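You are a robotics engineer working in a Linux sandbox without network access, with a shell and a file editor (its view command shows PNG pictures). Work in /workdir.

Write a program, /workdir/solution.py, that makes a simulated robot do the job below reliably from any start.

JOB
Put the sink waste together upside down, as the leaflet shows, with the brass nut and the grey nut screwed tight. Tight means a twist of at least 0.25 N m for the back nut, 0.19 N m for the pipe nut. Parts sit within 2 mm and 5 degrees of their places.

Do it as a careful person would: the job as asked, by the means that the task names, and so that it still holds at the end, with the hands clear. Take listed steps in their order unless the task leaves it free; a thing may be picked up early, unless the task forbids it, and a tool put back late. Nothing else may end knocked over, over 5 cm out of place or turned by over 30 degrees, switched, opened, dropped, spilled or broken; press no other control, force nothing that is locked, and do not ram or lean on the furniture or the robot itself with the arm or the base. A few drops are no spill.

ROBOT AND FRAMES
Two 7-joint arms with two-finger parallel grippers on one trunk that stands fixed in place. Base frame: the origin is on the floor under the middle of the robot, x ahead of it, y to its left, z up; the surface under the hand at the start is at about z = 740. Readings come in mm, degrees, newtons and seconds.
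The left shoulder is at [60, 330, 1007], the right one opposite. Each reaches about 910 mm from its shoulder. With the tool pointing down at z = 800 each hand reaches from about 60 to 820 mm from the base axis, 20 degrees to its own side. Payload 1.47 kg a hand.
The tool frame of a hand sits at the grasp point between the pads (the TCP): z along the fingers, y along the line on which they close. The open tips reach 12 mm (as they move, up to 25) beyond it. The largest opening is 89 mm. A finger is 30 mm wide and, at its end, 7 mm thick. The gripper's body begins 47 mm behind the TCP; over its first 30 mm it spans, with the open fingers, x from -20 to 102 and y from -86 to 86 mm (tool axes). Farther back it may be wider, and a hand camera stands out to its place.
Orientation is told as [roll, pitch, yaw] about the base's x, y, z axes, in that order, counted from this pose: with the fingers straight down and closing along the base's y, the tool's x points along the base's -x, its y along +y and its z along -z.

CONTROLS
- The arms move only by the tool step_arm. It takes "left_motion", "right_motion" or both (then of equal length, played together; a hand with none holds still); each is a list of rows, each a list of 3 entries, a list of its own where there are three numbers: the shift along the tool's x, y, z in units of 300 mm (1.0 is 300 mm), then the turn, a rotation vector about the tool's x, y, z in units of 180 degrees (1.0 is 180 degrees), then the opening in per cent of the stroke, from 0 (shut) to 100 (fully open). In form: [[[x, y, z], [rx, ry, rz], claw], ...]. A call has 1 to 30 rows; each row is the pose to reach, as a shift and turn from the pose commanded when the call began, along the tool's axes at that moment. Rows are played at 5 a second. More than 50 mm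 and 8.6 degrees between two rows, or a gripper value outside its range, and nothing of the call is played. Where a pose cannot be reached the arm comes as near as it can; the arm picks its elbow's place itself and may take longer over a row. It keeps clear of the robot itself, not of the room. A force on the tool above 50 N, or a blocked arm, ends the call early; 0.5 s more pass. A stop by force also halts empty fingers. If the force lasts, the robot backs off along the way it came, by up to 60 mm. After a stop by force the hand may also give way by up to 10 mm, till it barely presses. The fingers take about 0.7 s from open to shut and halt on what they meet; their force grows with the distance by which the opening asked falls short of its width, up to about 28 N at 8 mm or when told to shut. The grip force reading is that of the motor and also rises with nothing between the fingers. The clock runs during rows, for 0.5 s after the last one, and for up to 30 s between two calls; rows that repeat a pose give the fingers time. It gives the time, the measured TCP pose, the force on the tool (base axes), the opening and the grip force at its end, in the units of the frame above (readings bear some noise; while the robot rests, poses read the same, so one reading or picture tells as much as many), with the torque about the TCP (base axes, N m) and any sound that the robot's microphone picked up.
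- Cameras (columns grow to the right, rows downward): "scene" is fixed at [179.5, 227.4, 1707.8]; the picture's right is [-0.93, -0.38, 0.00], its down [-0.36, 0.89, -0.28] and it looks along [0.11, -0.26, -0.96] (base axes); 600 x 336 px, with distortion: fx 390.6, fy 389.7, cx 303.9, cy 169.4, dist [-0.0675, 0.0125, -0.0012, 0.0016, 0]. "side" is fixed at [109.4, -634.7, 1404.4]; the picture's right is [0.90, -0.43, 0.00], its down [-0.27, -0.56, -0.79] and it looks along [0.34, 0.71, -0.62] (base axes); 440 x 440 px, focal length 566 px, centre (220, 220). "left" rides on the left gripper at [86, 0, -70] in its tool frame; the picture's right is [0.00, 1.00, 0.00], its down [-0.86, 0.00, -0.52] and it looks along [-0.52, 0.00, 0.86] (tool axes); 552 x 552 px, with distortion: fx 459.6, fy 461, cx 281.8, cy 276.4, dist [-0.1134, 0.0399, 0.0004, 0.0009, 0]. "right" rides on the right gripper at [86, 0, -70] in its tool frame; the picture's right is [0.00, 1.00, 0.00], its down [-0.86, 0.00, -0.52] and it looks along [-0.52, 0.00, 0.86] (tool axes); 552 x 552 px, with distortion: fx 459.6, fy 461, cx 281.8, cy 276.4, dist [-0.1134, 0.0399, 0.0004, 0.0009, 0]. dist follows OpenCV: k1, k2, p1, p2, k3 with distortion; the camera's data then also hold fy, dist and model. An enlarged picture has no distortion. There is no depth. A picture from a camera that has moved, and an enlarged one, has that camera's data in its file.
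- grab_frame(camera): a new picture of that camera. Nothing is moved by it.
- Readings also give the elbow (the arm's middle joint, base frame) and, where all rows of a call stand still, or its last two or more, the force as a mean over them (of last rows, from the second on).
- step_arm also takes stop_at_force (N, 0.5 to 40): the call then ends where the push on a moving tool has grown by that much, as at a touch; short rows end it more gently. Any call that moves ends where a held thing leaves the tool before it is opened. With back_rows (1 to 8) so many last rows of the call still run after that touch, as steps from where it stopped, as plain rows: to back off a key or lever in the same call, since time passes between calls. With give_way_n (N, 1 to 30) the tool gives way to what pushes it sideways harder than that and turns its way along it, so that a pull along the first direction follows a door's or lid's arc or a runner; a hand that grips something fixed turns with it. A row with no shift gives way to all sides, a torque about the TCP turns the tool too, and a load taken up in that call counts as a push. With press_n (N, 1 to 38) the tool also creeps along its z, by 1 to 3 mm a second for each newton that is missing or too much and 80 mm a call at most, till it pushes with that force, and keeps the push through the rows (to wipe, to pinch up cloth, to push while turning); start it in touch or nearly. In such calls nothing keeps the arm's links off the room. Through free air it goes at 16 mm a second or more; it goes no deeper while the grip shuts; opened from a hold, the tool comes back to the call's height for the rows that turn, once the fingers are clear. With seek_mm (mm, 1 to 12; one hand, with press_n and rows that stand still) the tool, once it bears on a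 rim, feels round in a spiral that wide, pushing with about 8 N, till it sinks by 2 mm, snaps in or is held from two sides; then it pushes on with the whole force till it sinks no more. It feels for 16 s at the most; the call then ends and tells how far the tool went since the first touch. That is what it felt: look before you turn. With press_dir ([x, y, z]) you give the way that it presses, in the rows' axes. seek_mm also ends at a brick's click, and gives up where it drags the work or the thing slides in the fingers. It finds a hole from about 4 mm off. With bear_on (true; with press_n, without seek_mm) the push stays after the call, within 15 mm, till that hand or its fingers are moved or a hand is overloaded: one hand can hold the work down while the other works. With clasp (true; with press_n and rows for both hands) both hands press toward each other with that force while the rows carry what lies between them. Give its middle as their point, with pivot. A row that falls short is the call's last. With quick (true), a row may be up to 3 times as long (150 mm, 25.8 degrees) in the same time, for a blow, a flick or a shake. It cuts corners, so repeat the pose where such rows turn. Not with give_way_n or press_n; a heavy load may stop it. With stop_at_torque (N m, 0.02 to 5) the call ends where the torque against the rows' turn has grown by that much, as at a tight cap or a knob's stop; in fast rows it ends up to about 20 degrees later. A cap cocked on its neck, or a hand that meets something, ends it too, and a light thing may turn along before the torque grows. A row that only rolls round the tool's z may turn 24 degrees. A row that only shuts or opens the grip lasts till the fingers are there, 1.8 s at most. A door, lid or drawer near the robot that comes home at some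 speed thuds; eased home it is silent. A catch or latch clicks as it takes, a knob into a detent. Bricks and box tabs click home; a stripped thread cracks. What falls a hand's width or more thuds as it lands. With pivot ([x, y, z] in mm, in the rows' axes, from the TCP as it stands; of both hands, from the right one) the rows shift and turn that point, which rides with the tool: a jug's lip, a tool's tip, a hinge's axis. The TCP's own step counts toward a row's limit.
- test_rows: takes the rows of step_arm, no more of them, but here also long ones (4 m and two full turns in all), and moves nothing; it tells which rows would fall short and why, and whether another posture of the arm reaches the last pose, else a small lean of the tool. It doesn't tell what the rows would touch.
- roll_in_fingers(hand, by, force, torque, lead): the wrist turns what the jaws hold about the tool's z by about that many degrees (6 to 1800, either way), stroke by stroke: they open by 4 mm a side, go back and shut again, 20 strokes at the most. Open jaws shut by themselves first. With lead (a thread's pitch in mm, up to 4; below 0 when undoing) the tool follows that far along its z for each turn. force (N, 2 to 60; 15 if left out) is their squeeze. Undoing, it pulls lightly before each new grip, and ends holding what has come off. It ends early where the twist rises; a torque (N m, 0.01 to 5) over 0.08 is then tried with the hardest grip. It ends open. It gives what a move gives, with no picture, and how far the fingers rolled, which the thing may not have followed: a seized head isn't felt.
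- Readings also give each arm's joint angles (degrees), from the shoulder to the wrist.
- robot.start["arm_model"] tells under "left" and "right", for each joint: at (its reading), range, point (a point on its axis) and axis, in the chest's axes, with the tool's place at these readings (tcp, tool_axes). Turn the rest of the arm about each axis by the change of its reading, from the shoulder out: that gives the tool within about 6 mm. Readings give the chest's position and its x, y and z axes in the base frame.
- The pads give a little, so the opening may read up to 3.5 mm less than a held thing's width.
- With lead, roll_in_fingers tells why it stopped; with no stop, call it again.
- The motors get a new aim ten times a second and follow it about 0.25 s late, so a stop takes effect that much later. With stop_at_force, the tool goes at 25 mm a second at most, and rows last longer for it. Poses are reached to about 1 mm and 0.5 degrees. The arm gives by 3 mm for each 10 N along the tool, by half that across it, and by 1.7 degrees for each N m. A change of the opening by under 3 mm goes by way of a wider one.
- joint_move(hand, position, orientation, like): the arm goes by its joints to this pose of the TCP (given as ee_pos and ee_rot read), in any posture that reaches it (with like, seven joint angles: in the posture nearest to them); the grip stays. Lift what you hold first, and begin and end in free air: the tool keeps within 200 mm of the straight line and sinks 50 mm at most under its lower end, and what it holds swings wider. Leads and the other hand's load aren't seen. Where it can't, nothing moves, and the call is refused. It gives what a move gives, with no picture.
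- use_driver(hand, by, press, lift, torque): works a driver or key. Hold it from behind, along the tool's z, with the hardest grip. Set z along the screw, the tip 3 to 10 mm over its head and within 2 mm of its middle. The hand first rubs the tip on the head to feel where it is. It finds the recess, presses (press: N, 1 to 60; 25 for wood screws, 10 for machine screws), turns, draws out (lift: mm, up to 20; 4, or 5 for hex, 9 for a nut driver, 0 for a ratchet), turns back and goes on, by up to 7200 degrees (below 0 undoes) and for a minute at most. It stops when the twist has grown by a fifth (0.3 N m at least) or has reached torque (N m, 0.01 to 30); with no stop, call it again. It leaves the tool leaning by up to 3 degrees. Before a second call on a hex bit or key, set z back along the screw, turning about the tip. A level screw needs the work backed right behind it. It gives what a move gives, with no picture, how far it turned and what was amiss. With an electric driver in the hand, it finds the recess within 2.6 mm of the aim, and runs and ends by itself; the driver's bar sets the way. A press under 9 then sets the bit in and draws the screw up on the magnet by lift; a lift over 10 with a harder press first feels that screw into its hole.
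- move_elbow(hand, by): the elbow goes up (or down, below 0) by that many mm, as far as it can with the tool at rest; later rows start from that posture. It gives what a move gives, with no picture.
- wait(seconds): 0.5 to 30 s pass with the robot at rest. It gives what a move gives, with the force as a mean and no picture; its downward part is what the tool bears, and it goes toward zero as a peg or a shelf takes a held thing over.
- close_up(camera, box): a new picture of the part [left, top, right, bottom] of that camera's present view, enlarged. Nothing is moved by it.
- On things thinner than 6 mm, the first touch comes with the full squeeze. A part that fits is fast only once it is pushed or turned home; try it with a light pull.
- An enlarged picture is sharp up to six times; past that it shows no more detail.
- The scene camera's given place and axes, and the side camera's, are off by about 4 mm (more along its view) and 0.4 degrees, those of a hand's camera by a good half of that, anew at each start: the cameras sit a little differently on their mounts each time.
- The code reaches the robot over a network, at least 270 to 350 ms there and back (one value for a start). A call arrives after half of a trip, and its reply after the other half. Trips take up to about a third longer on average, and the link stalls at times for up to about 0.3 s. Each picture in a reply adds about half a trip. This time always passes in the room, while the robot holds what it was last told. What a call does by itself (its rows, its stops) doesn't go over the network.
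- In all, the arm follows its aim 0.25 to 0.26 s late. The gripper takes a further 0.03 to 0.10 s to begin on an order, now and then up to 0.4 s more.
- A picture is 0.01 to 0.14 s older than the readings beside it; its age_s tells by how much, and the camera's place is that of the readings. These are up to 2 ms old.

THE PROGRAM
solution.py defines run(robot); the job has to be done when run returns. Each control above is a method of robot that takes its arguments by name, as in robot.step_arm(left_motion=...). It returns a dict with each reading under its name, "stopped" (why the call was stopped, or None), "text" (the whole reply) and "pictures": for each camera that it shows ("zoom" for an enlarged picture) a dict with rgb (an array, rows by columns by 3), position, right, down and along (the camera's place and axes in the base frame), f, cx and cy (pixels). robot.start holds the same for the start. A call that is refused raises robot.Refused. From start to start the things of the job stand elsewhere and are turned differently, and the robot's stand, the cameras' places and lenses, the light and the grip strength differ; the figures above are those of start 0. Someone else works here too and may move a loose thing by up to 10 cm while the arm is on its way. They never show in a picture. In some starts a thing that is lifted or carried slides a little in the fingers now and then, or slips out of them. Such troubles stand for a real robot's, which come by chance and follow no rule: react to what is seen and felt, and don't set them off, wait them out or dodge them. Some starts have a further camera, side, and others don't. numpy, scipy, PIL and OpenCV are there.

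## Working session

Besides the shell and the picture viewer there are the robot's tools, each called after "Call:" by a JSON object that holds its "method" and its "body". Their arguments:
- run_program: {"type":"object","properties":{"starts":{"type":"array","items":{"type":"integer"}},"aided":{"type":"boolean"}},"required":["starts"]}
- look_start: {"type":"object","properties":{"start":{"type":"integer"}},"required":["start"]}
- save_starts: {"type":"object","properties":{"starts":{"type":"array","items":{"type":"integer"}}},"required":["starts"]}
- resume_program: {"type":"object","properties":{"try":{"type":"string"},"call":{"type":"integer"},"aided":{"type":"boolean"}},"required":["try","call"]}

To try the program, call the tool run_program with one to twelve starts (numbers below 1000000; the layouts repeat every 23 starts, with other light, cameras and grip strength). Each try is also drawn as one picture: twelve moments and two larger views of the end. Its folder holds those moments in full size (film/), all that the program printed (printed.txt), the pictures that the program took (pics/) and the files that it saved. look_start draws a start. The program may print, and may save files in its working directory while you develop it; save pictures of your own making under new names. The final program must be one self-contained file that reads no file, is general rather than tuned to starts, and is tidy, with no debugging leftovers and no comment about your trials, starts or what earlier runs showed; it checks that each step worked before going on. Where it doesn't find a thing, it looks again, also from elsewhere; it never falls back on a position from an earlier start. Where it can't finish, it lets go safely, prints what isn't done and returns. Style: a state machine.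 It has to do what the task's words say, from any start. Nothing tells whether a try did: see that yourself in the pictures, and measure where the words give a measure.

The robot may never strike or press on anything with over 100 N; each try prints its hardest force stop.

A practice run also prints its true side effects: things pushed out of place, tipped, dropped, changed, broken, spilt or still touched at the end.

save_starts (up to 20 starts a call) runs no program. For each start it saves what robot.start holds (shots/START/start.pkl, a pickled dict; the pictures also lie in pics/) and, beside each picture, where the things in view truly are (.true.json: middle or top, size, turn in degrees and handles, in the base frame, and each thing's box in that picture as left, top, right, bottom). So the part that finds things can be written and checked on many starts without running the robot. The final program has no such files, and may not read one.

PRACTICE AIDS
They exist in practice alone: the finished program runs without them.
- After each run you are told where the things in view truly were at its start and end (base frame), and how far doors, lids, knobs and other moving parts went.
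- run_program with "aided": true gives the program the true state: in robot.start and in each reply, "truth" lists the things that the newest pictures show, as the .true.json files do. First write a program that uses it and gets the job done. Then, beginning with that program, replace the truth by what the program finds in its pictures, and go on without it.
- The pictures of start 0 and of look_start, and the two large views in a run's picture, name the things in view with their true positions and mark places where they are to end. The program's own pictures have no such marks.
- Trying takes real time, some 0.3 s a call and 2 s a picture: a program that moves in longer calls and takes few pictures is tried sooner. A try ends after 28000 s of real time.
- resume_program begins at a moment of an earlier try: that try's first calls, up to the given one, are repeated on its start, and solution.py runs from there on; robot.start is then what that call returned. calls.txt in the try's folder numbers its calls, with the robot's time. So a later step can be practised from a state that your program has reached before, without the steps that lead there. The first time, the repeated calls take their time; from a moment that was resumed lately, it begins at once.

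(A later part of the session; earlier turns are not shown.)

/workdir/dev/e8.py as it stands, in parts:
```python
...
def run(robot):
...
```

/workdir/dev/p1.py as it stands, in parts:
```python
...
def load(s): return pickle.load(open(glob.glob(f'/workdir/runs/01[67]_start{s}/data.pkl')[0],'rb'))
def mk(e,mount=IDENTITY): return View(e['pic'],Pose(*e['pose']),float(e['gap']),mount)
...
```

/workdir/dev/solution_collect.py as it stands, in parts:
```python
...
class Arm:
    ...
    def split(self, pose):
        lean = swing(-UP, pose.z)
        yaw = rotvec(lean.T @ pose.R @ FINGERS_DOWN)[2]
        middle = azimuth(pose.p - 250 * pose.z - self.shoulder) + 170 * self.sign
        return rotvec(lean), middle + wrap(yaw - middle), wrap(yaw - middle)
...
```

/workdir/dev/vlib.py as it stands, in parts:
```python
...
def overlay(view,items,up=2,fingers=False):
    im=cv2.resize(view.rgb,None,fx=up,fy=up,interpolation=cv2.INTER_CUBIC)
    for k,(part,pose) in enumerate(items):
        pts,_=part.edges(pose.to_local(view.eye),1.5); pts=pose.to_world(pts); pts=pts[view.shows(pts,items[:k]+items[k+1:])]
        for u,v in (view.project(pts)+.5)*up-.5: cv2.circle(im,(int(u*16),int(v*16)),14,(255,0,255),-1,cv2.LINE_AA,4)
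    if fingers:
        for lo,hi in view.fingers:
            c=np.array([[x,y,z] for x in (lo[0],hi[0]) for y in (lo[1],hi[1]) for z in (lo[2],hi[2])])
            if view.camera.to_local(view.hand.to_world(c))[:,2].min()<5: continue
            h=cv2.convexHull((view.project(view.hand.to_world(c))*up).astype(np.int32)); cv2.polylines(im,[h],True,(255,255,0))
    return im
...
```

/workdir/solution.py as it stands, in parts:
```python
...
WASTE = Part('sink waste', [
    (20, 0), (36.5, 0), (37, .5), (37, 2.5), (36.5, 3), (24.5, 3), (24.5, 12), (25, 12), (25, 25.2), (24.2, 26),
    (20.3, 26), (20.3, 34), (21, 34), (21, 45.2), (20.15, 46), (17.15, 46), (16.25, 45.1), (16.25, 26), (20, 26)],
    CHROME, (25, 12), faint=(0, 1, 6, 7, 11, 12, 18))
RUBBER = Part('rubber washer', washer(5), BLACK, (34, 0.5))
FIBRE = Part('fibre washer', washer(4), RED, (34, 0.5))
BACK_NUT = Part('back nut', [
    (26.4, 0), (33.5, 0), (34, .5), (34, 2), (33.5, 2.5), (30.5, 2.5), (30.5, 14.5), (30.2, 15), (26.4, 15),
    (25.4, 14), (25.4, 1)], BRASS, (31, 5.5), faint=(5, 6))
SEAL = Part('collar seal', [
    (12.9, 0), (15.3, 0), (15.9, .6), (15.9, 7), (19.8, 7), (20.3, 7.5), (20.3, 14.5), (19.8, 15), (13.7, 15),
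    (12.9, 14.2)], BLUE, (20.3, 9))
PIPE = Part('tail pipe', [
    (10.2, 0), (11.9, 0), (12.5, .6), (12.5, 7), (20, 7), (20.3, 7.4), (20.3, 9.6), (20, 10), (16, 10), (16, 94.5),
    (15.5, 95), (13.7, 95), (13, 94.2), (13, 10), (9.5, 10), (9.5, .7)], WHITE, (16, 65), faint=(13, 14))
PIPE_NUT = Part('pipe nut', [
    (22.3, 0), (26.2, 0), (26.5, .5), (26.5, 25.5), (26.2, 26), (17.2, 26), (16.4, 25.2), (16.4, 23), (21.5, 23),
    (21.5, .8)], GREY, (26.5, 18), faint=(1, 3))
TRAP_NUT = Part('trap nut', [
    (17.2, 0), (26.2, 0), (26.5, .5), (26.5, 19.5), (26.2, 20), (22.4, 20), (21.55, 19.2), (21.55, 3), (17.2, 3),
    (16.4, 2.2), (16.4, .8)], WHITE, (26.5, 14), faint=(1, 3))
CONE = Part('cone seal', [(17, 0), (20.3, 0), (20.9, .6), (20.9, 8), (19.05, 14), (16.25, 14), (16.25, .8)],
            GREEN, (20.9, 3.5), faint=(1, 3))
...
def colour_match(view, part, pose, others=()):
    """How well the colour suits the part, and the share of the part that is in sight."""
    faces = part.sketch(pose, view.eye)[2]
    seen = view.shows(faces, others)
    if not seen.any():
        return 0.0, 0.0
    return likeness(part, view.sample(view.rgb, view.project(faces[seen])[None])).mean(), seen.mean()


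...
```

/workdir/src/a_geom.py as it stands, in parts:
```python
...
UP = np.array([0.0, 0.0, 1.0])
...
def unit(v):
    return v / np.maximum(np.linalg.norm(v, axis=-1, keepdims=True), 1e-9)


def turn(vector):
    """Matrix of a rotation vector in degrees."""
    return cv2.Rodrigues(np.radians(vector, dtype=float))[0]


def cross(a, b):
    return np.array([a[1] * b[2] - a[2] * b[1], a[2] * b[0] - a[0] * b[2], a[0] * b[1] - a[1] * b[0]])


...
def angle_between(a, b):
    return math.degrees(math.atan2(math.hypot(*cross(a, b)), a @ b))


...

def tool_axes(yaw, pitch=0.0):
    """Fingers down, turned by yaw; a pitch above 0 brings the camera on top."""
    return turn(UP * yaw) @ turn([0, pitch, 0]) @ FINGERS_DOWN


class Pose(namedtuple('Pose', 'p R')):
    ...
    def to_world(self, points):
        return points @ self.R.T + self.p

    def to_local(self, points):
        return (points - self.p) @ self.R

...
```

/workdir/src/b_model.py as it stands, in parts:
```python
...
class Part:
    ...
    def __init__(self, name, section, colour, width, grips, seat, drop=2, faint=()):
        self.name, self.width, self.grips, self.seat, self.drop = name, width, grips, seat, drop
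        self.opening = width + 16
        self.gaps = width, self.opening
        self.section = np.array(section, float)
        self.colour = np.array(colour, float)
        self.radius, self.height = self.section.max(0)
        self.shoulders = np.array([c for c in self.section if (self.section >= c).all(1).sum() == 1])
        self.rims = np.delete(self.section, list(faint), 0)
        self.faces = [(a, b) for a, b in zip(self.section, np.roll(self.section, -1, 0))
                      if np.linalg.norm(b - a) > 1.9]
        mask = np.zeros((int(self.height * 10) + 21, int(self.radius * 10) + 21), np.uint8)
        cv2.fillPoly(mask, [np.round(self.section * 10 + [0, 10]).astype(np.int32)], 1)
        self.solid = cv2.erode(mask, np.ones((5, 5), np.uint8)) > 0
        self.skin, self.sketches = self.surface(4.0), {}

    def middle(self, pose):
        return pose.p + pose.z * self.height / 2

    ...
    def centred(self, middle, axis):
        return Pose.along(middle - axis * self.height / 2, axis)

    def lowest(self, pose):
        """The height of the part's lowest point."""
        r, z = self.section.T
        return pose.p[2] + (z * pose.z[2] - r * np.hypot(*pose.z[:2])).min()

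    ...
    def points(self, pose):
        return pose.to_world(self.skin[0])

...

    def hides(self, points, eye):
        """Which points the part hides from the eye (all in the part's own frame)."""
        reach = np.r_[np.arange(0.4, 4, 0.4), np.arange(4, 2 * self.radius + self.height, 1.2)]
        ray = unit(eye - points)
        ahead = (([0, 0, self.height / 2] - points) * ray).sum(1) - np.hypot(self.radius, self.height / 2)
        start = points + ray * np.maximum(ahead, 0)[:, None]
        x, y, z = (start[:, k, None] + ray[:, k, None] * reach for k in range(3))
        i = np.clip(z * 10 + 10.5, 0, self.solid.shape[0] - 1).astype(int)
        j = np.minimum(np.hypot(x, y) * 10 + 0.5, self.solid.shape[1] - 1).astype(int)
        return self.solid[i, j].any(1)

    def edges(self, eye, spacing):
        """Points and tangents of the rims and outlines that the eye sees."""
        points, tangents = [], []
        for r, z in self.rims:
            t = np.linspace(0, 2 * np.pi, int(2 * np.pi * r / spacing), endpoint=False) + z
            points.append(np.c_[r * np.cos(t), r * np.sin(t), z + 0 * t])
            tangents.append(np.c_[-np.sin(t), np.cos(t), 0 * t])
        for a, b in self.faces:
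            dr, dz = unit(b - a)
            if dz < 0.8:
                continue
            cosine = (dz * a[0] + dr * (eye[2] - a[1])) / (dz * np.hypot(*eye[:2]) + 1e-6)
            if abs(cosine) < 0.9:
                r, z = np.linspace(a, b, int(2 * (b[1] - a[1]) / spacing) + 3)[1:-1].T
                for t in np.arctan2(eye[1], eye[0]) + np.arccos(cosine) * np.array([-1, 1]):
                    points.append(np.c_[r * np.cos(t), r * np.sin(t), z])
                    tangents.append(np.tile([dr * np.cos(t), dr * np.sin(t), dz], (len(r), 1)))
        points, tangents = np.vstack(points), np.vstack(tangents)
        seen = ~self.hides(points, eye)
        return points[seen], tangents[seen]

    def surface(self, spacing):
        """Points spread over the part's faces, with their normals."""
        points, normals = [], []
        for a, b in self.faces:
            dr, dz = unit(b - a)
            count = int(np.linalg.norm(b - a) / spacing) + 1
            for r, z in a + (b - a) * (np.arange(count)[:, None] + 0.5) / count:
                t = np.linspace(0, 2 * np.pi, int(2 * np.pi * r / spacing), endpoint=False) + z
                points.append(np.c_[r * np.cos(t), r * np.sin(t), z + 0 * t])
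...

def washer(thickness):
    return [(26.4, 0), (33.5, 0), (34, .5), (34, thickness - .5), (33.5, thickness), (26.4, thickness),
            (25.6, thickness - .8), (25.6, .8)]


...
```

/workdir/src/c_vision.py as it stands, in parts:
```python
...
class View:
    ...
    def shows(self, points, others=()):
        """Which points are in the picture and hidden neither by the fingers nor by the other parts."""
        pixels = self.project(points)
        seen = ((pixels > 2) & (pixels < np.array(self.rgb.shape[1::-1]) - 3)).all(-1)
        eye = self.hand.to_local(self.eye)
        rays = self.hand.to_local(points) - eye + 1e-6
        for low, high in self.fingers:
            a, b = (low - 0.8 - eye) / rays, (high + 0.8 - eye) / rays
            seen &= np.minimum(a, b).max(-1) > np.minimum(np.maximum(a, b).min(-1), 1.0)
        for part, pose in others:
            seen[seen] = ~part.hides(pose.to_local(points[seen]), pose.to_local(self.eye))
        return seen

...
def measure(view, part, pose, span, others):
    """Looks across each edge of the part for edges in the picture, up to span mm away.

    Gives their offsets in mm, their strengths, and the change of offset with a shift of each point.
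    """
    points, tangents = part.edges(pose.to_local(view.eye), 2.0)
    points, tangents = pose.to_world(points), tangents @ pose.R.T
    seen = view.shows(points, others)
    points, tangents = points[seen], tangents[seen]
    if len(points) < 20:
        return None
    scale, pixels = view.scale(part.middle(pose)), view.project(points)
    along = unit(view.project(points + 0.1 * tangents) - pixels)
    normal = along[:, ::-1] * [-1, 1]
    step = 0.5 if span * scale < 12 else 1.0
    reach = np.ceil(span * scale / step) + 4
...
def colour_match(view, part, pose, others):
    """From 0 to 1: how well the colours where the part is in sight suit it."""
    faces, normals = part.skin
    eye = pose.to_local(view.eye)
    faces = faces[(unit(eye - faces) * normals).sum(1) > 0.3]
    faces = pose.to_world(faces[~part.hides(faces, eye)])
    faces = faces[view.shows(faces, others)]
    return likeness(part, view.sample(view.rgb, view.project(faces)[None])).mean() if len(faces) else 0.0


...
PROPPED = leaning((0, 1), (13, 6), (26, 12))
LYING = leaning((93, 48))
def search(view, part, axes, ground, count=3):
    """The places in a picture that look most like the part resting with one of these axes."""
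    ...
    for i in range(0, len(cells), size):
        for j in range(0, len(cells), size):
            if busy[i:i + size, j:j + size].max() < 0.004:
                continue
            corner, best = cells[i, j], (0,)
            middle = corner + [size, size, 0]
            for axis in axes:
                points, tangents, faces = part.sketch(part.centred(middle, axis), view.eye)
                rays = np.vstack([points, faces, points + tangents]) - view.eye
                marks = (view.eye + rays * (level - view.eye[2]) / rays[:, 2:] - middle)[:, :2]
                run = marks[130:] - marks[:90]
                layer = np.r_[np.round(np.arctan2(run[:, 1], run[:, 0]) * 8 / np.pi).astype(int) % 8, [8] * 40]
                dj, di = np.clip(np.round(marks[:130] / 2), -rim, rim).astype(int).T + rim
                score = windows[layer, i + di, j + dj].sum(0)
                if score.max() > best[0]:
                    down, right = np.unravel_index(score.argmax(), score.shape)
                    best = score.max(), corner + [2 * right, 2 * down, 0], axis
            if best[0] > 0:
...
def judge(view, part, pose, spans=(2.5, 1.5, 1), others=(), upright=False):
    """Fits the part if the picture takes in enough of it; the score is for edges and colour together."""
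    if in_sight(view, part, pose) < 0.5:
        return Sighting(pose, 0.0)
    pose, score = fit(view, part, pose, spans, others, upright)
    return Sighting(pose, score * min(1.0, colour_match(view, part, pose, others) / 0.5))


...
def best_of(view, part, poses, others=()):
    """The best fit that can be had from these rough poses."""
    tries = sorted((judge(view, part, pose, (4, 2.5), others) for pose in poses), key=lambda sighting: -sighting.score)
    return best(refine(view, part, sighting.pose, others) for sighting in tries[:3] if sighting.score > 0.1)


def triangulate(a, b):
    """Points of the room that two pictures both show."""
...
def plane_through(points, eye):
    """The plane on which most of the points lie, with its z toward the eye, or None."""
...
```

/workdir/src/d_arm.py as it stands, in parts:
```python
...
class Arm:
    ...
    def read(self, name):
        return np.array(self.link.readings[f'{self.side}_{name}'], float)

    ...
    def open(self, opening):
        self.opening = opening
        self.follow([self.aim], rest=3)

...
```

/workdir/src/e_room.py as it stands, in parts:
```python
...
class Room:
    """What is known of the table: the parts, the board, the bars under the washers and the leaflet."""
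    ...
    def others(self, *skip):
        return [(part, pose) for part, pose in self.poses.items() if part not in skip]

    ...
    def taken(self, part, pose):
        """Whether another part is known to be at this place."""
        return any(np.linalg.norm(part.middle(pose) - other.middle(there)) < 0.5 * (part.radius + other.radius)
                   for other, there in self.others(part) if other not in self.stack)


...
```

```bash
cat /tmp/p1.txt | cut -c1-170 | head -230
```

```text
== 46 layout 0
left n6 miss 0.24 err [ 0.8  0.2 -0.4]
right n6 miss 0.11 err [0.2 0.2 0.2]
board [1. 1. 0.] 180.0 [101. 239.]
  rubber washer  good [0.75, 0.77] bad [0.62, 0.33] err [0.9 0.1 1.9] tilt 4/0
  fibre washer   good [0.68, 0.72] bad [] err [ 0.4  0.4 -1.2] tilt 1/0
  back nut       good [0.69, 0.69] bad [] err [ 1.2 -0.2  1. ] tilt 1/0
  collar seal    good [0.73, 0.75] bad [] err [ 1.8 -0.1  2.3] tilt 1/0
  trap nut       good [0.61, 0.64] bad [0.6, 0.29, 0.53, 0.27, 0.32, 0.28] err [1.9 0.8 2.9] tilt 0/0
  pipe nut       good [0.7, 0.66, 0.69, 0.66] bad [0.68, 0.63, 0.82, 0.56] err [0.4 1.  1.8] tilt 0/0
  cone seal      good [0.89, 0.89] bad [] err [0.9 0.3 0.5] tilt 1/0
  tail pipe      good [0.67, 0.72] bad [0.41, 0.27, 0.29, 0.36, 0.44, 0.36, 0.28, 0.39, 0.27, 0.26, 0.41, 0.29] err [0.5 0.5 1.9] tilt 0/0
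time 104.1
== 47 layout 1
left n6 miss 0.10 err [ 0.8  0.1 -0.2]
right n6 miss 0.08 err [-0.1  0.1 -0. ]
board [2. 1. 0.] 0.0 [100. 239.]
  rubber washer  good [0.72, 0.7] bad [] err [ 0.4 -0.4 -0.5] tilt 3/0
  fibre washer   good [0.69, 0.74] bad [] err [ 1.2 -0.3  0.4] tilt 2/0
  back nut       good [0.65, 0.65, 0.59] bad [] err [ 2.3 -2.1 -4.2] tilt 3/0
  collar seal    good [0.64, 0.7] bad [] err [ 0.7 -0.5  3.2] tilt 12/0
  trap nut       good [0.63, 0.67] bad [0.27, 0.54, 0.55, 0.31, 0.37, 0.64] err [-1.   0.8  3.3] tilt 1/0
  pipe nut       good [0.62, 0.63, 0.67] bad [0.58, 0.68, 0.28] err [ 0.2 -0.4  3.1] tilt 1/0
  cone seal      good [0.48, 0.82] bad [] err [-0.1  0.5  1.6] tilt 15/15
  tail pipe      good [0.67, 0.67] bad [0.38, 0.36, 0.3, 0.43, 0.28, 0.39, 0.33, 0.3, 0.27] err [-0.8  0.1 -0.9] tilt 1/0
time 102.2
== 48 layout 2
left n6 miss 0.28 err [-0.9  0.2  0.3]
right n6 miss 0.10 err [-0.2  0.4  0.3]
board [1. 1. 0.] 180.0 [101. 239.]
  rubber washer  good [0.74, 0.75] bad [] err [-0.7  0.   1.6] tilt 2/0
  fibre washer   good [0.69, 0.72] bad [] err [-1.2  0.5 -1.5] tilt 2/0
  back nut       good [0.71, 0.69] bad [] err [-0.7  0.3  2.1] tilt 1/0
  collar seal    good [0.7, 0.76] bad [] err [-1.   0.   2.7] tilt 21/21
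  trap nut       good [0.65, 0.66] bad [0.26, 0.6, 0.55, 0.29, 0.64, 0.7] err [-0.4  0.7  3.4] tilt 1/0
  pipe nut       good [0.69, 0.69, 0.66] bad [0.73, 0.4, 0.76, 0.78, 0.61] err [-0.2  1.1  3. ] tilt 15/15
  cone seal      good [0.88, 0.88] bad [] err [-2.  -0.1 -0. ] tilt 1/0
  tail pipe      good [0.71, 0.71, 0.76, 0.8] bad [0.36, 0.31, 0.28, 0.46, 0.44, 0.27, 0.37, 0.36, 0.43, 0.26, 0.47, 0.28, 0.26] err [-2.4 -1.   6.1] tilt 93/93
time 109.5
== 49 layout 3
left n6 miss 0.17 err [-0.6  0.4 -0.2]
right n6 miss 0.05 err [0.  0.3 0.4]
board [1. 1. 0.] 180.0 [101. 239.]
  rubber washer  good [0.75, 0.76] bad [] err [-0.1 -0.1 -0.7] tilt 0/0
  fibre washer   good [0.67, 0.71] bad [] err [-0.3  0.1 -1. ] tilt 1/0
  back nut       good [0.68, 0.72, 0.66] bad [] err [-0.8  0.6  0.8] tilt 1/0
  collar seal    good [0.7, 0.74, 0.74] bad [] err [-0.1  0.5  0.5] tilt 24/25
  trap nut       good [0.65, 0.62, 0.66] bad [0.77, 0.4, 0.32] err [-1.4  0.7  2.7] tilt 1/0
  pipe nut       good [0.61, 0.72] bad [0.63, 0.41, 0.77, 0.7, 0.33] err [-2.3  0.9 -1. ] tilt 1/13
  cone seal      good [0.87] bad [] err [-1.   0.7  1.4] tilt 14/14
  tail pipe      good [0.67, 0.73, 0.73] bad [0.56, 0.4, 0.41, 0.29, 0.31, 0.28, 0.41, 0.37, 0.33, 0.3, 0.28, 0.26] err [-0.1  1.5  2. ] tilt 0/0
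time 105.0
== 50 layout 4
left n6 miss 0.12 err [-0.4 -0.3 -0.5]
right n6 miss 0.28 err [0.1 0.3 0.4]
board [-0. -0.  0.] 0.0 [102. 238.]
  rubber washer  good [0.72, 0.71] bad [] err [-0.6 -1.   0.1] tilt 4/0
  fibre washer   good [0.69, 0.7] bad [] err [-0.3 -0.5  0.3] tilt 2/0
  back nut       good [0.64, 0.64] bad [] err [-0.5 -1.1 -0.8] tilt 4/0
  collar seal    good [0.71, 0.67, 0.71, 0.69] bad [] err [-0.4 -0.8  0.3] tilt 1/0
  trap nut       good [0.54, 0.54] bad [0.53, 0.26, 0.27, 0.65, 0.47, 0.32] err [-1.  1.  5.] tilt 1/0
  pipe nut       good [0.61, 0.64] bad [0.54, 0.36, 0.28, 0.62, 0.34] err [ 2.9 -0.1  6.1] tilt 12/11
  cone seal      good [0.7, 0.74] bad [] err [-3.9  0.2 -6. ] tilt 17/0
  tail pipe      good [0.66, 0.66, 0.61] bad [0.36, 0.31, 0.3, 0.25, 0.41, 0.29, 0.26, 0.35, 0.43, 0.27, 0.28] err [-0.7  0.2  2.9] tilt 0/0
time 105.6
== 51 layout 5
left n6 miss 0.13 err [ 0.5 -0.7  0.2]
right n6 miss 0.12 err [ 0.1 -0.2  0.5]
board [ 2. -0.  0.] 0.0 [100. 238.]
  rubber washer  good [0.76, 0.75] bad [0.27] err [ 0.4 -1.1  0. ] tilt 2/0
  fibre washer   good [0.67, 0.72] bad [] err [ 0.5 -0.9  0. ] tilt 2/0
  back nut       good [0.64, 0.67] bad [] err [-0.3 -2.2 -2. ] tilt 6/0
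  collar seal    good [0.71, 0.74, 0.76, 0.79] bad [] err [-1.1  1.4 -1. ] tilt 1/0
  trap nut       good [0.69, 0.71] bad [0.46, 0.29, 0.49, 0.66, 0.64, 0.34, 0.65] err [0.1 0.4 4.5] tilt 1/0
  pipe nut       good [0.4, 0.72] bad [0.65, 0.78, 0.49, 0.75, 0.53] err [-0.3 -0.3  3.3] tilt 18/18
  cone seal      good [0.9, 0.88] bad [] err [ 0.4 -0.   1.6] tilt 15/16
  tail pipe      good [] bad [0.26, 0.42, 0.32, 0.26, 0.41, 0.41, 0.34, 0.37, 0.37, 0.28, 0.38] MISSING
time 105.8
== 52 layout 6
left n6 miss 0.15 err [-0.5 -0.7 -0. ]
right n6 miss 0.04 err [ 0.1 -0.1 -0.2]
board [ 1.1 -0.1  0. ] 179.6 [100.7 238.3]
  rubber washer  good [0.75, 0.74] bad [] err [-0.  -1.   0.3] tilt 2/0
  fibre washer   good [0.7, 0.72] bad [] err [-0.3 -1.  -1.1] tilt 1/0
  back nut       good [0.7, 0.63, 0.71, 0.64] bad [] err [ 1.5 -0.7  1.5] tilt 8/9
  collar seal    good [0.69, 0.7] bad [] err [-0.5 -1.3 -0.1] tilt 7/0
  trap nut       good [0.62, 0.59] bad [0.67, 0.33, 0.57, 0.66, 0.25] err [-0.3  0.6  3.3] tilt 2/0
  pipe nut       good [0.65, 0.58] bad [0.72, 0.41, 0.26, 0.71, 0.63] err [-4.6  3.6 -3.4] tilt 23/0
  cone seal      good [0.82, 0.76] bad [] err [-0.1  0.3 -0.2] tilt 1/0
  tail pipe      good [0.67, 0.76, 0.71] bad [0.27, 0.34, 0.37, 0.41, 0.35, 0.32, 0.3, 0.41, 0.27, 0.26, 0.36] err [-0.6  0.5  1.7] tilt 91/93
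time 108.5
== 53 layout 7
left n6 miss 0.28 err [-1.   0.5  0. ]
right n6 miss 0.25 err [-0.3  0.3  0.3]
board [-3.  1.  0.] 0.0 [103. 239.]
  rubber washer  good [0.71, 0.71] bad [] err [-1.2  0.   0.5] tilt 4/0
  fibre washer   good [0.69, 0.71] bad [] err [-1.1  0.9  0.8] tilt 2/0
  back nut       good [0.63, 0.59] bad [] err [-2.5  0.9  1.9] tilt 12/13
  collar seal    good [0.68, 0.69] bad [] err [-2.   0.5 -0.2] tilt 3/0
  trap nut       good [0.68, 0.69] bad [0.69, 0.29, 0.66, 0.29] err [-1.2  0.5  2.6] tilt 2/0
  pipe nut       good [0.76, 0.78] bad [0.58, 0.31, 0.76, 0.53] err [0.2 0.4 3.2] tilt 10/10
  cone seal      good [0.87, 0.91] bad [] err [-1.   0.7  0.2] tilt 1/0
  tail pipe      good [0.71] bad [0.39, 0.32, 0.3, 0.28, 0.42, 0.31, 0.39, 0.33, 0.4, 0.32, 0.49, 0.4, 0.32] err [0.8 0.2 2.2] tilt 93/94
time 105.8
== 54 layout 8
left n6 miss 0.08 err [ 0.8  0.4 -0.3]
right n6 miss 0.06 err [ 0.3 -0.   0.2]
board [2. 1. 0.] 180.0 [102. 239.]
  rubber washer  good [0.7, 0.68] bad [0.26] err [ 1.1  0.1 -0.4] tilt 4/0
  fibre washer   good [0.68, 0.73] bad [] err [1.1 0.8 1. ] tilt 1/0
  back nut       good [0.63, 0.69, 0.65, 0.7] bad [] err [-0.  -0.1  2.2] tilt 2/0
  collar seal    good [0.74, 0.72] bad [0.65] err [ 0.1  0.7 -1.4] tilt 0/1
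  trap nut       good [0.65, 0.68] bad [0.28, 0.43, 0.26, 0.29, 0.76] err [-0.3  0.2  2.6] tilt 1/0
  pipe nut       good [0.59, 0.61, 0.62] bad [0.54, 0.74, 0.37, 0.62] err [ 0.8 -1.3  2.4] tilt 0/0
  cone seal      good [0.9, 0.85] bad [] err [0.3 0.2 0.5] tilt 1/0
  tail pipe      good [0.59, 0.65] bad [0.36, 0.4, 0.34, 0.3, 0.41, 0.36, 0.28, 0.39, 0.25, 0.49, 0.46, 0.31, 0.29, 0.27] err [0.3 0.6 0.6] tilt 0/0
time 106.1
== 55 layout 9
left n6 miss 0.16 err [ 0.6 -0.1 -0.1]
right n6 miss 0.15 err [-0.1  0.   0.4]
board [ 1. -1.  0.] 180.0 [101. 239.]
  rubber washer  good [0.7, 0.65] bad [] err [ 0.4 -0.6  1.1] tilt 1/0
  fibre washer   good [0.7, 0.69] bad [] err [ 0.7 -0.4  1.4] tilt 0/0
  back nut       good [0.65, 0.63, 0.67, 0.45] bad [] err [ 1.4 -0.1  0.8] tilt 1/0
  collar seal    good [0.63, 0.72] bad [] err [ 0.7 -0.8 -0.9] tilt 1/0
  trap nut       good [0.66, 0.67] bad [0.63, 0.25, 0.32, 0.7, 0.61, 0.29] err [-0.4  0.8  5.1] tilt 2/0
  pipe nut       good [0.68, 0.4] bad [0.64, 0.35, 0.35, 0.57, 0.54, 0.61] err [0.9 0.1 3.7] tilt 17/17
  cone seal      good [0.82, 0.83] bad [] err [-0.3  0.6  1.1] tilt 1/0
  tail pipe      good [0.63, 0.31, 0.73] bad [0.34, 0.34, 0.29, 0.56, 0.43, 0.34, 0.35, 0.27, 0.33, 0.4, 0.27] err [0.1 0.3 2. ] tilt 0/0
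time 104.7
== 56 layout 10
left n6 miss 0.06 err [ 0.4 -0.7 -0.3]
right n6 miss 0.19 err [ 0.  -0.2  0.2]
board [2. 0. 0.] 180.0 [100. 238.]
  rubber washer  good [0.77, 0.78] bad [0.47, 0.29] err [ 0.7 -1.9  1.3] tilt 3/0
  fibre washer   good [0.7, 0.73] bad [] err [ 0.7 -1.8 -1.7] tilt 2/0
  back nut       good [0.68, 0.7] bad [] err [-0.3 -0.6  2.4] tilt 0/0
  collar seal    good [0.76, 0.76, 0.77] bad [] err [-1.4 -2.8  4.5] tilt 31/29
  trap nut       good [0.68, 0.69] bad [0.61, 0.33, 0.59, 0.62, 0.66, 0.3] err [0.2 0.1 4.7] tilt 2/0
  pipe nut       good [0.66, 0.71] bad [0.45, 0.3, 0.71, 0.55, 0.49] err [ 0.6 -2.1  0.9] tilt 12/0
  cone seal      good [0.86, 0.85, 0.87, 0.84] bad [] err [ 1.2 -1.9  1. ] tilt 17/17
  tail pipe      good [0.68, 0.7] bad [0.36, 0.36, 0.33, 0.3, 0.5, 0.51, 0.28, 0.39, 0.46, 0.36, 0.35, 0.36, 0.57, 0.39, 0.53] err [ 1.7 -0.7  2.8] tilt 93/94
time 105.6
== 57 layout 11
left n6 miss 0.25 err [-0.4  1.   0.2]
right n6 miss 0.14 err [-0.4  0.3  0.2]
board [1.1 1.7 0. ] 179.5 [100.6 240.6]
  rubber washer  good [0.77, 0.79] bad [] err [0.3 0.8 1.6] tilt 2/0
  fibre washer   good [0.7, 0.73] bad [] err [ 0.2  1.4 -2. ] tilt 2/0
  back nut       good [0.68, 0.66] bad [] err [-0.   1.2  2.3] tilt 1/0
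  collar seal    good [0.72, 0.72, 0.76, 0.74] bad [] err [0.7 0.6 0.5] tilt 1/0
  trap nut       good [0.37, 0.42] bad [0.34, 0.55, 0.42, 0.31, 0.56, 0.38, 0.63, 0.32] err [ 2.4 -1.3 10.5] tilt 13/0
  pipe nut       good [0.66, 0.71] bad [0.68, 0.51, 0.71, 0.69, 0.28] err [-3.5 -0.4 -6.1] tilt 12/0
  cone seal      good [0.85, 0.83] bad [] err [-1.3  0.9  0.1] tilt 21/22
  tail pipe      good [0.44, 0.68] bad [0.49, 0.4, 0.33, 0.27, 0.38, 0.36, 0.36, 0.45, 0.29, 0.33, 0.41, 0.42, 0.39, 0.29, 0.31] err [-1.1  0.8  1.2] tilt 0/0
time 105.4
== 58 layout 12
left n6 miss 0.20 err [0.  1.1 0.2]
right n6 miss 0.09 err [-0.1  0.3  0.4]
board [  2. -27.   0.] 180.0 [100. 211.]
  rubber washer  good [0.73, 0.74] bad [] err [0.1 1.3 0.5] tilt 1/0
  fibre washer   good [0.68, 0.71] bad [] err [0.  1.7 0.1] tilt 2/0
  back nut       good [0.66, 0.65] bad [] err [0.5 1.  0.2] tilt 2/0
  collar seal    good [0.65, 0.72] bad [] err [-0.8  1.  -1.5] tilt 2/0
  trap nut       good [0.59, 0.56, 0.63, 0.54] bad [0.53, 0.79, 0.32] err [0.1 2.9 3.3] tilt 1/0
  pipe nut       good [0.55, 0.57] bad [0.61, 0.44, 0.55, 0.74, 0.56] err [0.5 0.7 1.2] tilt 14/14
  cone seal      good [0.85, 0.77, 0.86, 0.76] bad [] err [0.6 2.1 1.7] tilt 0/0
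  tail pipe      good [0.58, 0.7, 0.7] bad [0.31, 0.38, 0.3, 0.28, 0.33, 0.32, 0.39, 0.32, 0.27, 0.3, 0.35, 0.26, 0.4] err [1.1 0.6 4.5] tilt 0/0
time 109.4
== 59 layout 13
left n6 miss 0.08 err [ 0.2 -0.7 -0.3]
right n6 miss 0.06 err [0.3 0.  0.2]
board [  1. -31.   0.] 0.0 [101. 207.]
  rubber washer  good [0.77, 0.77] bad [0.61, 0.66] err [ 0.4 -1.3 -0.4] tilt 2/0
  fibre washer   good [0.7, 0.71] bad [] err [ 0.5 -1.2 -1.6] tilt 1/0
  back nut       good [0.74, 0.7] bad [] err [ 0.4 -1.1  1.3] tilt 1/0
  collar seal    good [0.75, 0.74, 0.72] bad [] err [ 0.1 -1.3 -0.4] tilt 0/0
  trap nut       good [0.64, 0.62] bad [0.37, 0.35, 0.29, 0.68, 0.26, 0.67] err [0.2 0.2 0.8] tilt 1/0
  pipe nut       good [0.62, 0.6] bad [0.62, 0.41, 0.68, 0.74, 0.66] err [ 0.8 -0.7  1.9] tilt 0/0
  cone seal      good [0.79, 0.8] bad [] err [ 0.2  0.3 -0.4] tilt 1/0
  tail pipe      good [0.7, 0.7, 0.72] bad [0.36, 0.3, 0.32, 0.48, 0.44, 0.27, 0.4, 0.31, 0.26, 0.27, 0.56] err [0.6 0.1 1.3] tilt 0/0
time 111.6
```

```bash
cd /workdir; kill -- -$(cat /tmp/bash_jobs.1000/a545961f6fc6/pid); cat > dev/p2.py <<'E'
exec(open('/workdir/dev/p1.py').read().split('def one')[0])
import cProfile,pstats
s=int(sys.argv[1])
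data,T=load(s); room=Room()
W=WASTE.centred(np.array(T['sink waste']['centre'],float),UP); room.poses[WASTE]=W
views=[mk(data[f'leaf{k}']) for k in (0,1)]
P=triangulate(*views); P=P[(P[:,2]>770)&(np.linalg.norm(P-room.foot,axis=1)>120)]
room.leaflet=plane_through(P,views[0].eye)
views=[mk(data[f'{n}_{side}']) for n in ('survey',) for side in ('left','right')]
def go():
  for part in [RUBBER,FIBRE,BACK_NUT,SEAL,TRAP_NUT,PIPE_NUT,CONE,PIPE]:
    for v in views:
        for axes in ([PROPPED,LYING] if part is PIPE else [PROPPED]):
            for pose in search(v,part,axes,748):
                g0=judge(v,part,pose,(4,2.5))
                g=best_of(v,part,[pose],room.others(part))
                m=part.middle(g.pose) if g.score else np.zeros(3)
                near=min(T,key=lambda n:np.linalg.norm(np.array(T[n]['centre'])-m))
                if g.score>.25: print(part.name,'%.2f %.2f'%(g0.score,g.score),m-W.p,'low %.0f'%(part.lowest(g.pose)-740),'leaf %.0f'%room.leaflet.to_local(m)[2],'tilt %.0f'%angle_between(g.pose.z,UP),near,'%.0f'%np.linalg.norm(np.array(T[near]['centre'])-m))
cProfile.run('go()','/tmp/prof'); pstats.Stats('/tmp/prof').sort_stats('cumtime').print_stats(22)
E
export OMP_NUM_THREADS=1; python dev/p2.py 46 | cut -c1-150; nproc; uptime
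```

```text
rubber washer 0.66 0.75 [ 50.7 182.7  11.6] low 16 leaf 131 tilt 2 rubber washer 3
rubber washer 0.22 0.34 [-5.8  6.9  4.7] low -3 leaf 174 tilt 23 parts board 10
fibre washer 0.62 0.68 [-44.4 182.6  10. ] low 14 leaf 212 tilt 3 fibre washer 2
back nut 0.68 0.69 [46.1 95.   9.7] low 9 leaf 133 tilt 1 back nut 4
collar seal 0.42 0.73 [-144.   171.9   -2.1] low -2 leaf 292 tilt 2 collar seal 3
trap nut 0.36 0.50 [  1.8 -16.6   4.5] low -4 leaf 167 tilt 16 parts board 17
trap nut 0.59 0.61 [-131.8 -171.9    6.3] low 4 leaf 281 tilt 1 trap nut 5
trap nut 0.27 0.32 [107.1  -4.    7.4] low -5 leaf 77 tilt 25 pipe nut 16
trap nut 0.27 0.30 [  -5.9 -168.7   10.5] low 1 leaf 175 tilt 16 tail pipe 37
pipe nut 0.47 0.68 [  0.5 -11.1   6.5] low -8 leaf 169 tilt 24 parts board 13
pipe nut 0.67 0.70 [ 99.7 -16.7  17.1] low 12 leaf 88 tilt 0 pipe nut 4
pipe nut 0.40 0.45 [-127.  -171.9    7.5] low -9 leaf 278 tilt 29 trap nut 8
pipe nut 0.45 0.66 [ 98.4 -15.7  18. ] low 13 leaf 90 tilt 1 pipe nut 5
pipe nut 0.41 0.55 [-0.3  8.4  6.3] low -4 leaf 170 tilt 13 parts board 11
cone seal 0.88 0.89 [-57.9 100.5   8.4] low 9 leaf 222 tilt 1 cone seal 3
tail pipe 0.38 0.39 [-1.7 24.9 46.2] low 5 leaf 191 tilt 13 sink waste 34
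tail pipe 0.40 0.43 [-154.3  111.7   20.3] low 7 leaf 312 tilt 88 collar seal 68
tail pipe 0.25 0.27 [-153.8   28.8   20.8] low 7 leaf 310 tilt 88 cone seal 121
tail pipe 0.26 0.29 [-153.6   12.6   21.1] low 9 leaf 310 tilt 91 cone seal 132
tail pipe 0.35 0.45 [  -8.6 -170.9   44.8] low 4 leaf 194 tilt 6 tail pipe 3
tail pipe 0.33 0.47 [-114.  -171.3   48.9] low 9 leaf 287 tilt 25 trap nut 51
tail pipe 0.31 0.43 [-154.5 -108.    23.4] low 10 leaf 310 tilt 88 trap nut 72
tail pipe 0.34 0.35 [-156.4 -147.4   19.9] low 3 leaf 310 tilt 83 trap nut 39
tail pipe 0.24 0.29 [-154.5  -62.4   23.8] low 10 leaf 311 tilt 88 trap nut 115
Mon Dec 21 22:35:17 2026    /tmp/prof

         4410932 function calls (4406114 primitive calls) in 49.252 seconds

   Ordered by: cumulative time
   List reduced from 268 to 22 due to restriction <22>

   ncalls  tottime  percall  cumtime  percall filename:lineno(function)
        1    0.000    0.000   49.253   49.253 {built-in method builtins.exec}
        1    0.000    0.000   49.253   49.253 <string>:1(<module>)
        1    0.004    0.004   49.253   49.253 /workdir/dev/p2.py:10(go)
      454    0.014    0.000   28.029    0.062 <string>:551(judge)
       51    0.001    0.000   25.712    0.504 <string>:576(best_of)
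      454    1.637    0.004   25.038    0.055 <string>:445(fit)
19684/16100    0.023    0.000   22.956    0.001 {built-in method builtins.max}
    83/51    0.000    0.000   22.940    0.450 <string>:559(best)
       83    0.001    0.000   22.939    0.276 <string>:579(<genexpr>)
       32    0.008    0.000   22.938    0.717 <string>:563(refine)
     1004    1.641    0.002   21.125    0.021 <string>:412(measure)
       18    5.642    0.313   21.107    1.173 <string>:492(search)
     3067    7.010    0.002   10.533    0.003 <string>:168(hides)
     1156    1.190    0.001    9.597    0.008 <string>:179(edges)
     1922    1.660    0.001    8.877    0.005 <string>:358(shows)
      128    0.000    0.000    7.690    0.060 <string>:573(<genexpr>)
   136616    5.639    0.000    5.639    0.000 {method 'reduce' of 'numpy.ufunc' objects}
       18    1.186    0.066    4.755    0.264 <string>:375(plan)
    15516    0.904    0.000    4.233    0.000 <string>:212(sketch)
     7406    2.167    0.000    3.296    0.000 <string>:345(project)
10977/9855    0.040    0.000    2.807    0.000 {built-in method builtins.sorted}


1
 22:35:18 up  4:27,  0 users,  load average: 1.43, 1.97, 1.73
```

```bash
cd /workdir; python - <<'E'
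s=open('src/b_model.py').read()
a=s.index('    def hides(self, points, eye):'); b=s.index('def washer(')
s=s[:a]+'''    def hides(self, points, eye):
        """Which points the part hides from the eye (all in the part's own frame)."""
        bound = np.hypot(self.radius, self.height / 2)
        ray, to_middle = unit(eye - points), UP * self.height / 2 - points
        ahead = (to_middle * ray).sum(1)
        near = ((to_middle ** 2).sum(1) - ahead ** 2 < bound ** 2) & (ahead > -bound)
        start = points[near] + ray[near] * np.maximum(ahead[near] - bound, 0)[:, None]
        reach = np.r_[np.arange(0.4, 4, 0.4), np.arange(4, 2 * bound, 1.2)].astype(np.float32)
        x, y, z = np.float32(start.T[:, :, None]) + np.float32(ray[near].T[:, :, None]) * reach
        i = np.clip(z * 10 + 10.5, 0, self.solid.shape[0] - 1).astype(int)
        j = np.minimum(np.sqrt(x * x + y * y) * 10 + 0.5, self.solid.shape[1] - 1).astype(int)
        near[near] = self.solid[i, j].any(1)
        return near

    def edges(self, eye):
        """Points and tangents of the rims and outlines that an eye in the xz plane sees."""
        points, tangents = [], []
        for r, z in self.rims:
            t = np.linspace(0, 2 * np.pi, int(np.pi * r), endpoint=False) + z
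            points.append(np.c_[r * np.cos(t), r * np.sin(t), z + 0 * t])
            tangents.append(np.c_[-np.sin(t), np.cos(t), 0 * t])
        for a, b in self.faces:
            dr, dz = unit(b - a)
            cosine = (dz * a[0] + dr * (eye[2] - a[1])) / (dz * eye[0] + 1e-6)
            if dz > 0.8 and abs(cosine) < 0.9:
                r, z = np.linspace(a, b, int(b[1] - a[1]) + 3)[1:-1].T
                for t in np.arccos(cosine) * np.array([-1, 1]):
                    points.append(np.c_[r * np.cos(t), r * np.sin(t), z])
                    tangents.append(np.tile([dr * np.cos(t), dr * np.sin(t), dz], (len(r), 1)))
        points, tangents = np.vstack(points), np.vstack(tangents)
        seen = ~self.hides(points, eye)
        return points[seen], tangents[seen]

    def surface(self):
        """Points spread over the part's faces, with their normals."""
        points, normals = [], []
        for a, b in self.faces:
            dr, dz = unit(b - a)
            count = int(np.linalg.norm(b - a) / 4) + 1
            for r, z in a + (b - a) * (np.arange(count)[:, None] + 0.5) / count:
                t = np.linspace(0, 2 * np.pi, int(np.pi * r / 2), endpoint=False) + z
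                points.append(np.c_[r * np.cos(t), r * np.sin(t), z + 0 * t])
                normals.append(np.c_[dz * np.cos(t), dz * np.sin(t), 0 * t - dr])
        return np.vstack(points), np.vstack(normals)

    def sketch(self, pose, eye):
        """Edge points, their tangents and points on the faces, as the eye sees the part."""
        towards = eye - self.middle(pose)
        slant, distance = 2 * round(angle_between(pose.z, towards) / 2), 1.2 ** round(math.log(math.hypot(*towards), 1.2))
        if (slant, distance) not in self.sketches:
            eye = turn([0, slant, 0]) @ UP * distance + UP * self.height / 2
            faces = self.skin[(unit(eye - self.skin) * self.normals).sum(1) > 0.3]
            self.sketches[slant, distance] = *self.edges(eye), spread(faces[~self.hides(faces, eye)], 120)
        side = cross(pose.z, towards + 1e-3 * pose.R[:, 0])
        axes = np.array([cross(side, pose.z), side, pose.z * math.hypot(*side)]) / math.hypot(*side)
        points, tangents, faces = self.sketches[slant, distance]
        return pose.p + points @ axes, tangents @ axes, pose.p + faces @ axes


'''+s[b:]
s=s.replace("self.skin, self.sketches = self.surface(4.0), {}","self.skin, self.normals = self.surface()\n        self.sketches = {}").replace("self.skin[0]","self.skin")
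open('src/b_model.py','w').write(s)
s=open('src/a_geom.py').read()
s=s.replace('''def tool_axes(''','''def spread(items, count):
    """So many of the items, from all along the array."""
    return items[np.arange(count) * len(items) // count]


def tool_axes(''')
open('src/a_geom.py','w').write(s)
s=open('src/c_vision.py').read()
s=s.replace('''    points, tangents = part.edges(pose.to_local(view.eye), 2.0)
    points, tangents = pose.to_world(points), tangents @ pose.R.T
''','''    points, tangents, _ = part.sketch(pose, view.eye)
''')
s=s.replace('''    faces, normals = part.skin
    eye = pose.to_local(view.eye)
    faces = faces[(unit(eye - faces) * normals).sum(1) > 0.3]
    faces = pose.to_world(faces[~part.hides(faces, eye)])
''','''    faces = part.sketch(pose, view.eye)[2]
''')
s=s.replace('''                rays = np.vstack([points, faces, points + tangents]) - view.eye
''','''                rays = np.vstack([spread(points, 90), spread(faces, 40), spread(points + tangents, 90)]) - view.eye
''')
s=s.replace('''        for low, high in self.fingers:
            a, b = (low - 0.8 - eye) / rays, (high + 0.8 - eye) / rays
            seen &= np.minimum(a, b).max(-1) > np.minimum(np.maximum(a, b).min(-1), 1.0)
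''','''        pace = np.moveaxis(1 / rays, -1, 0).astype(np.float32)
        for low, high in self.fingers:
            a, b = ([side * k for side, k in zip((corner - eye).tolist(), pace)] for corner in (low - 0.8, high + 0.8))
            seen &= np.minimum(a, b).max(0) > np.minimum(np.maximum(a, b).min(0), 1.0)
''')
open('src/c_vision.py','w').write(s)
s=open('src/e_room.py').read()
s=s.replace('''        return any(np.linalg.norm(part.middle(pose) - other.middle(there)) < 0.5 * (part.radius + other.radius)
                   for other, there in self.others(part) if other not in self.stack)''','''        return any(other.distance(there, part.points(pose)) < -5 for other, there in self.others(part))''')
open('src/e_room.py','w').write(s)
E
sed -i 's/part.edges(pose.to_local(view.eye),1.5); pts=pose.to_world(pts)/part.sketch(pose,view.eye)[:2]/' dev/vlib.py
export OMP_NUM_THREADS=1; python dev/p2.py 46 | cut -c1-150; sed -i 's/cumtime/tottime/' dev/p2.py;  python dev/p2.py 46 | cut -c1-150 | tail -26
```

```text
rubber washer 0.64 0.75 [ 50.7 182.7  11.6] low 16 leaf 131 tilt 2 rubber washer 3
rubber washer 0.27 0.29 [-129.  -171.4    6.7] low -0 leaf 279 tilt 22 trap nut 6
rubber washer 0.21 0.34 [5.9 7.  0.3] low -5 leaf 162 tilt 19 parts board 9
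fibre washer 0.64 0.68 [-44.3 182.6  10.2] low 14 leaf 212 tilt 3 fibre washer 2
back nut 0.69 0.69 [46.1 95.   9.8] low 9 leaf 133 tilt 2 back nut 4
collar seal 0.44 0.72 [-144.   171.9   -2.1] low -2 leaf 292 tilt 2 collar seal 3
trap nut 0.29 0.38 [  1.8 -15.8   5.5] low -3 leaf 167 tilt 16 parts board 17
trap nut 0.58 0.61 [-131.9 -171.9    6.1] low 4 leaf 281 tilt 1 trap nut 4
trap nut 0.33 0.31 [  -9.7 -170.9   12.3] low 6 leaf 179 tilt 10 tail pipe 35
pipe nut 0.49 0.56 [ 0.8 -8.5  5.8] low -2 leaf 169 tilt 7 parts board 10
pipe nut 0.68 0.70 [ 99.7 -16.7  17.1] low 12 leaf 88 tilt 0 pipe nut 4
pipe nut 0.41 0.46 [-126.1 -170.3    4.2] low -8 leaf 275 tilt 18 trap nut 8
pipe nut 0.62 0.66 [ 98.4 -15.7  18.1] low 13 leaf 90 tilt 1 pipe nut 5
cone seal 0.89 0.89 [-57.9 100.5   8.5] low 9 leaf 222 tilt 1 cone seal 3
tail pipe 0.50 0.54 [ 0.6 -3.5 46.9] low 7 leaf 189 tilt 26 sink waste 24
tail pipe 0.33 0.33 [-154.3  104.5   20.4] low 9 leaf 312 tilt 91 collar seal 74
tail pipe 0.25 0.29 [-154.1   51.    20.4] low 7 leaf 311 tilt 88 cone seal 109
tail pipe 0.27 0.31 [-153.6   10.4   21.2] low 9 leaf 310 tilt 90 cone seal 133
tail pipe 0.65 0.67 [  -6.9 -168.9   50.1] low 11 leaf 195 tilt 0 tail pipe 3
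tail pipe 0.45 0.49 [-119.7 -167.    44.9] low 5 leaf 290 tilt 24 trap nut 45
tail pipe 0.34 0.35 [ 84.4 -26.6  44.7] low 5 leaf 115 tilt 26 pipe nut 37
tail pipe 0.27 0.31 [-154.4 -100.8   23.7] low 13 leaf 311 tilt 92 trap nut 78
tail pipe 0.32 0.36 [-156.8 -147.8   19.2] low 2 leaf 310 tilt 82 trap nut 39
tail pipe 0.22 0.28 [-154.5  -62.5   23.8] low 11 leaf 311 tilt 89 trap nut 115
Mon Dec 21 22:38:51 2026    /tmp/prof

         3888684 function calls (3883662 primitive calls) in 36.330 seconds

   Ordered by: cumulative time
   List reduced from 269 to 22 due to restriction <22>

   ncalls  tottime  percall  cumtime  percall filename:lineno(function)
        1    0.000    0.000   36.331   36.331 {built-in method builtins.exec}
        1    0.000    0.000   36.331   36.331 <string>:1(<module>)
        1    0.004    0.004   36.331   36.331 /workdir/dev/p2.py:10(go)
       18    5.262    0.292   22.063    1.226 <string>:493(search)
      454    0.014    0.000   14.157    0.031 <string>:552(judge)
       51    0.001    0.000   12.803    0.251 <string>:577(best_of)
      454    1.567    0.003   12.293    0.027 <string>:449(fit)
19684/16100    0.021    0.000   11.369    0.001 {built-in method builtins.max}
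    83/51    0.000    0.000   11.354    0.223 <string>:560(best)
       83    0.001    0.000   11.353    0.137 <string>:580(<genexpr>)
       32    0.007    0.000   11.352    0.355 <string>:564(refine)
     1004    1.421    0.001    8.600    0.009 <string>:417(measure)
    16974    1.705    0.000    6.730    0.000 <string>:219(sketch)
     1922    1.140    0.001    3.923    0.002 <string>:362(shows)
      128    0.000    0.000    3.709    0.029 <string>:574(<genexpr>)
      543    0.500    0.001    3.183    0.006 <string>:188(edges)
   116614    3.174    0.000    3.174    0.000 {method 'reduce' of 'numpy.ufunc' objects}
       18    1.212    0.067    3.085    0.171 <string>:380(plan)
     7406    1.865    0.000    2.844    0.000 <string>:349(project)
     2391    1.852    0.001    2.671    0.001 <string>:174(hides)
    48015    0.118    0.000    2.242    0.000 {method 'sum' of 'numpy.ndarray' objects}



   ncalls  tottime  percall  cumtime  percall filename:lineno(function)
       18    5.552    0.308   22.806    1.267 <string>:493(search)
   116614    3.349    0.000    3.349    0.000 {method 'reduce' of 'numpy.ufunc' objects}
     7406    2.040    0.000    3.101    0.000 <string>:349(project)
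     2391    1.892    0.001    2.728    0.001 <string>:174(hides)
    16974    1.749    0.000    6.879    0.000 <string>:219(sketch)
      454    1.627    0.004   12.937    0.028 <string>:449(fit)
     1004    1.525    0.002    9.090    0.009 <string>:417(measure)
     4490    1.231    0.000    1.231    0.000 {remap}
     1922    1.212    0.001    4.136    0.002 <string>:362(shows)
       18    1.152    0.064    3.266    0.181 <string>:380(plan)
    45729    0.939    0.000    1.123    0.000 <string>:63(spread)
     5020    0.935    0.000    2.176    0.000 <string>:434(<genexpr>)
    46128    0.655    0.000    0.687    0.000 <string>:370(<genexpr>)
   100695    0.642    0.000    0.849    0.000 <string>:29(cross)
   288411    0.605    0.000    0.605    0.000 {built-in method numpy.array}
    18322    0.586    0.000    0.586    0.000 {Rodrigues}
    15352    0.560    0.000    0.560    0.000 <string>:93(to_local)
    33581    0.544    0.000    0.932    0.000 <string>:37(angle_between)
      543    0.504    0.001    3.238    0.006 <string>:188(edges)
    70625    0.493    0.000    0.493    0.000 {method 'astype' of 'numpy.ndarray' objects}
    16583    0.380    0.000    1.849    0.000 <string>:41(swing)
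```

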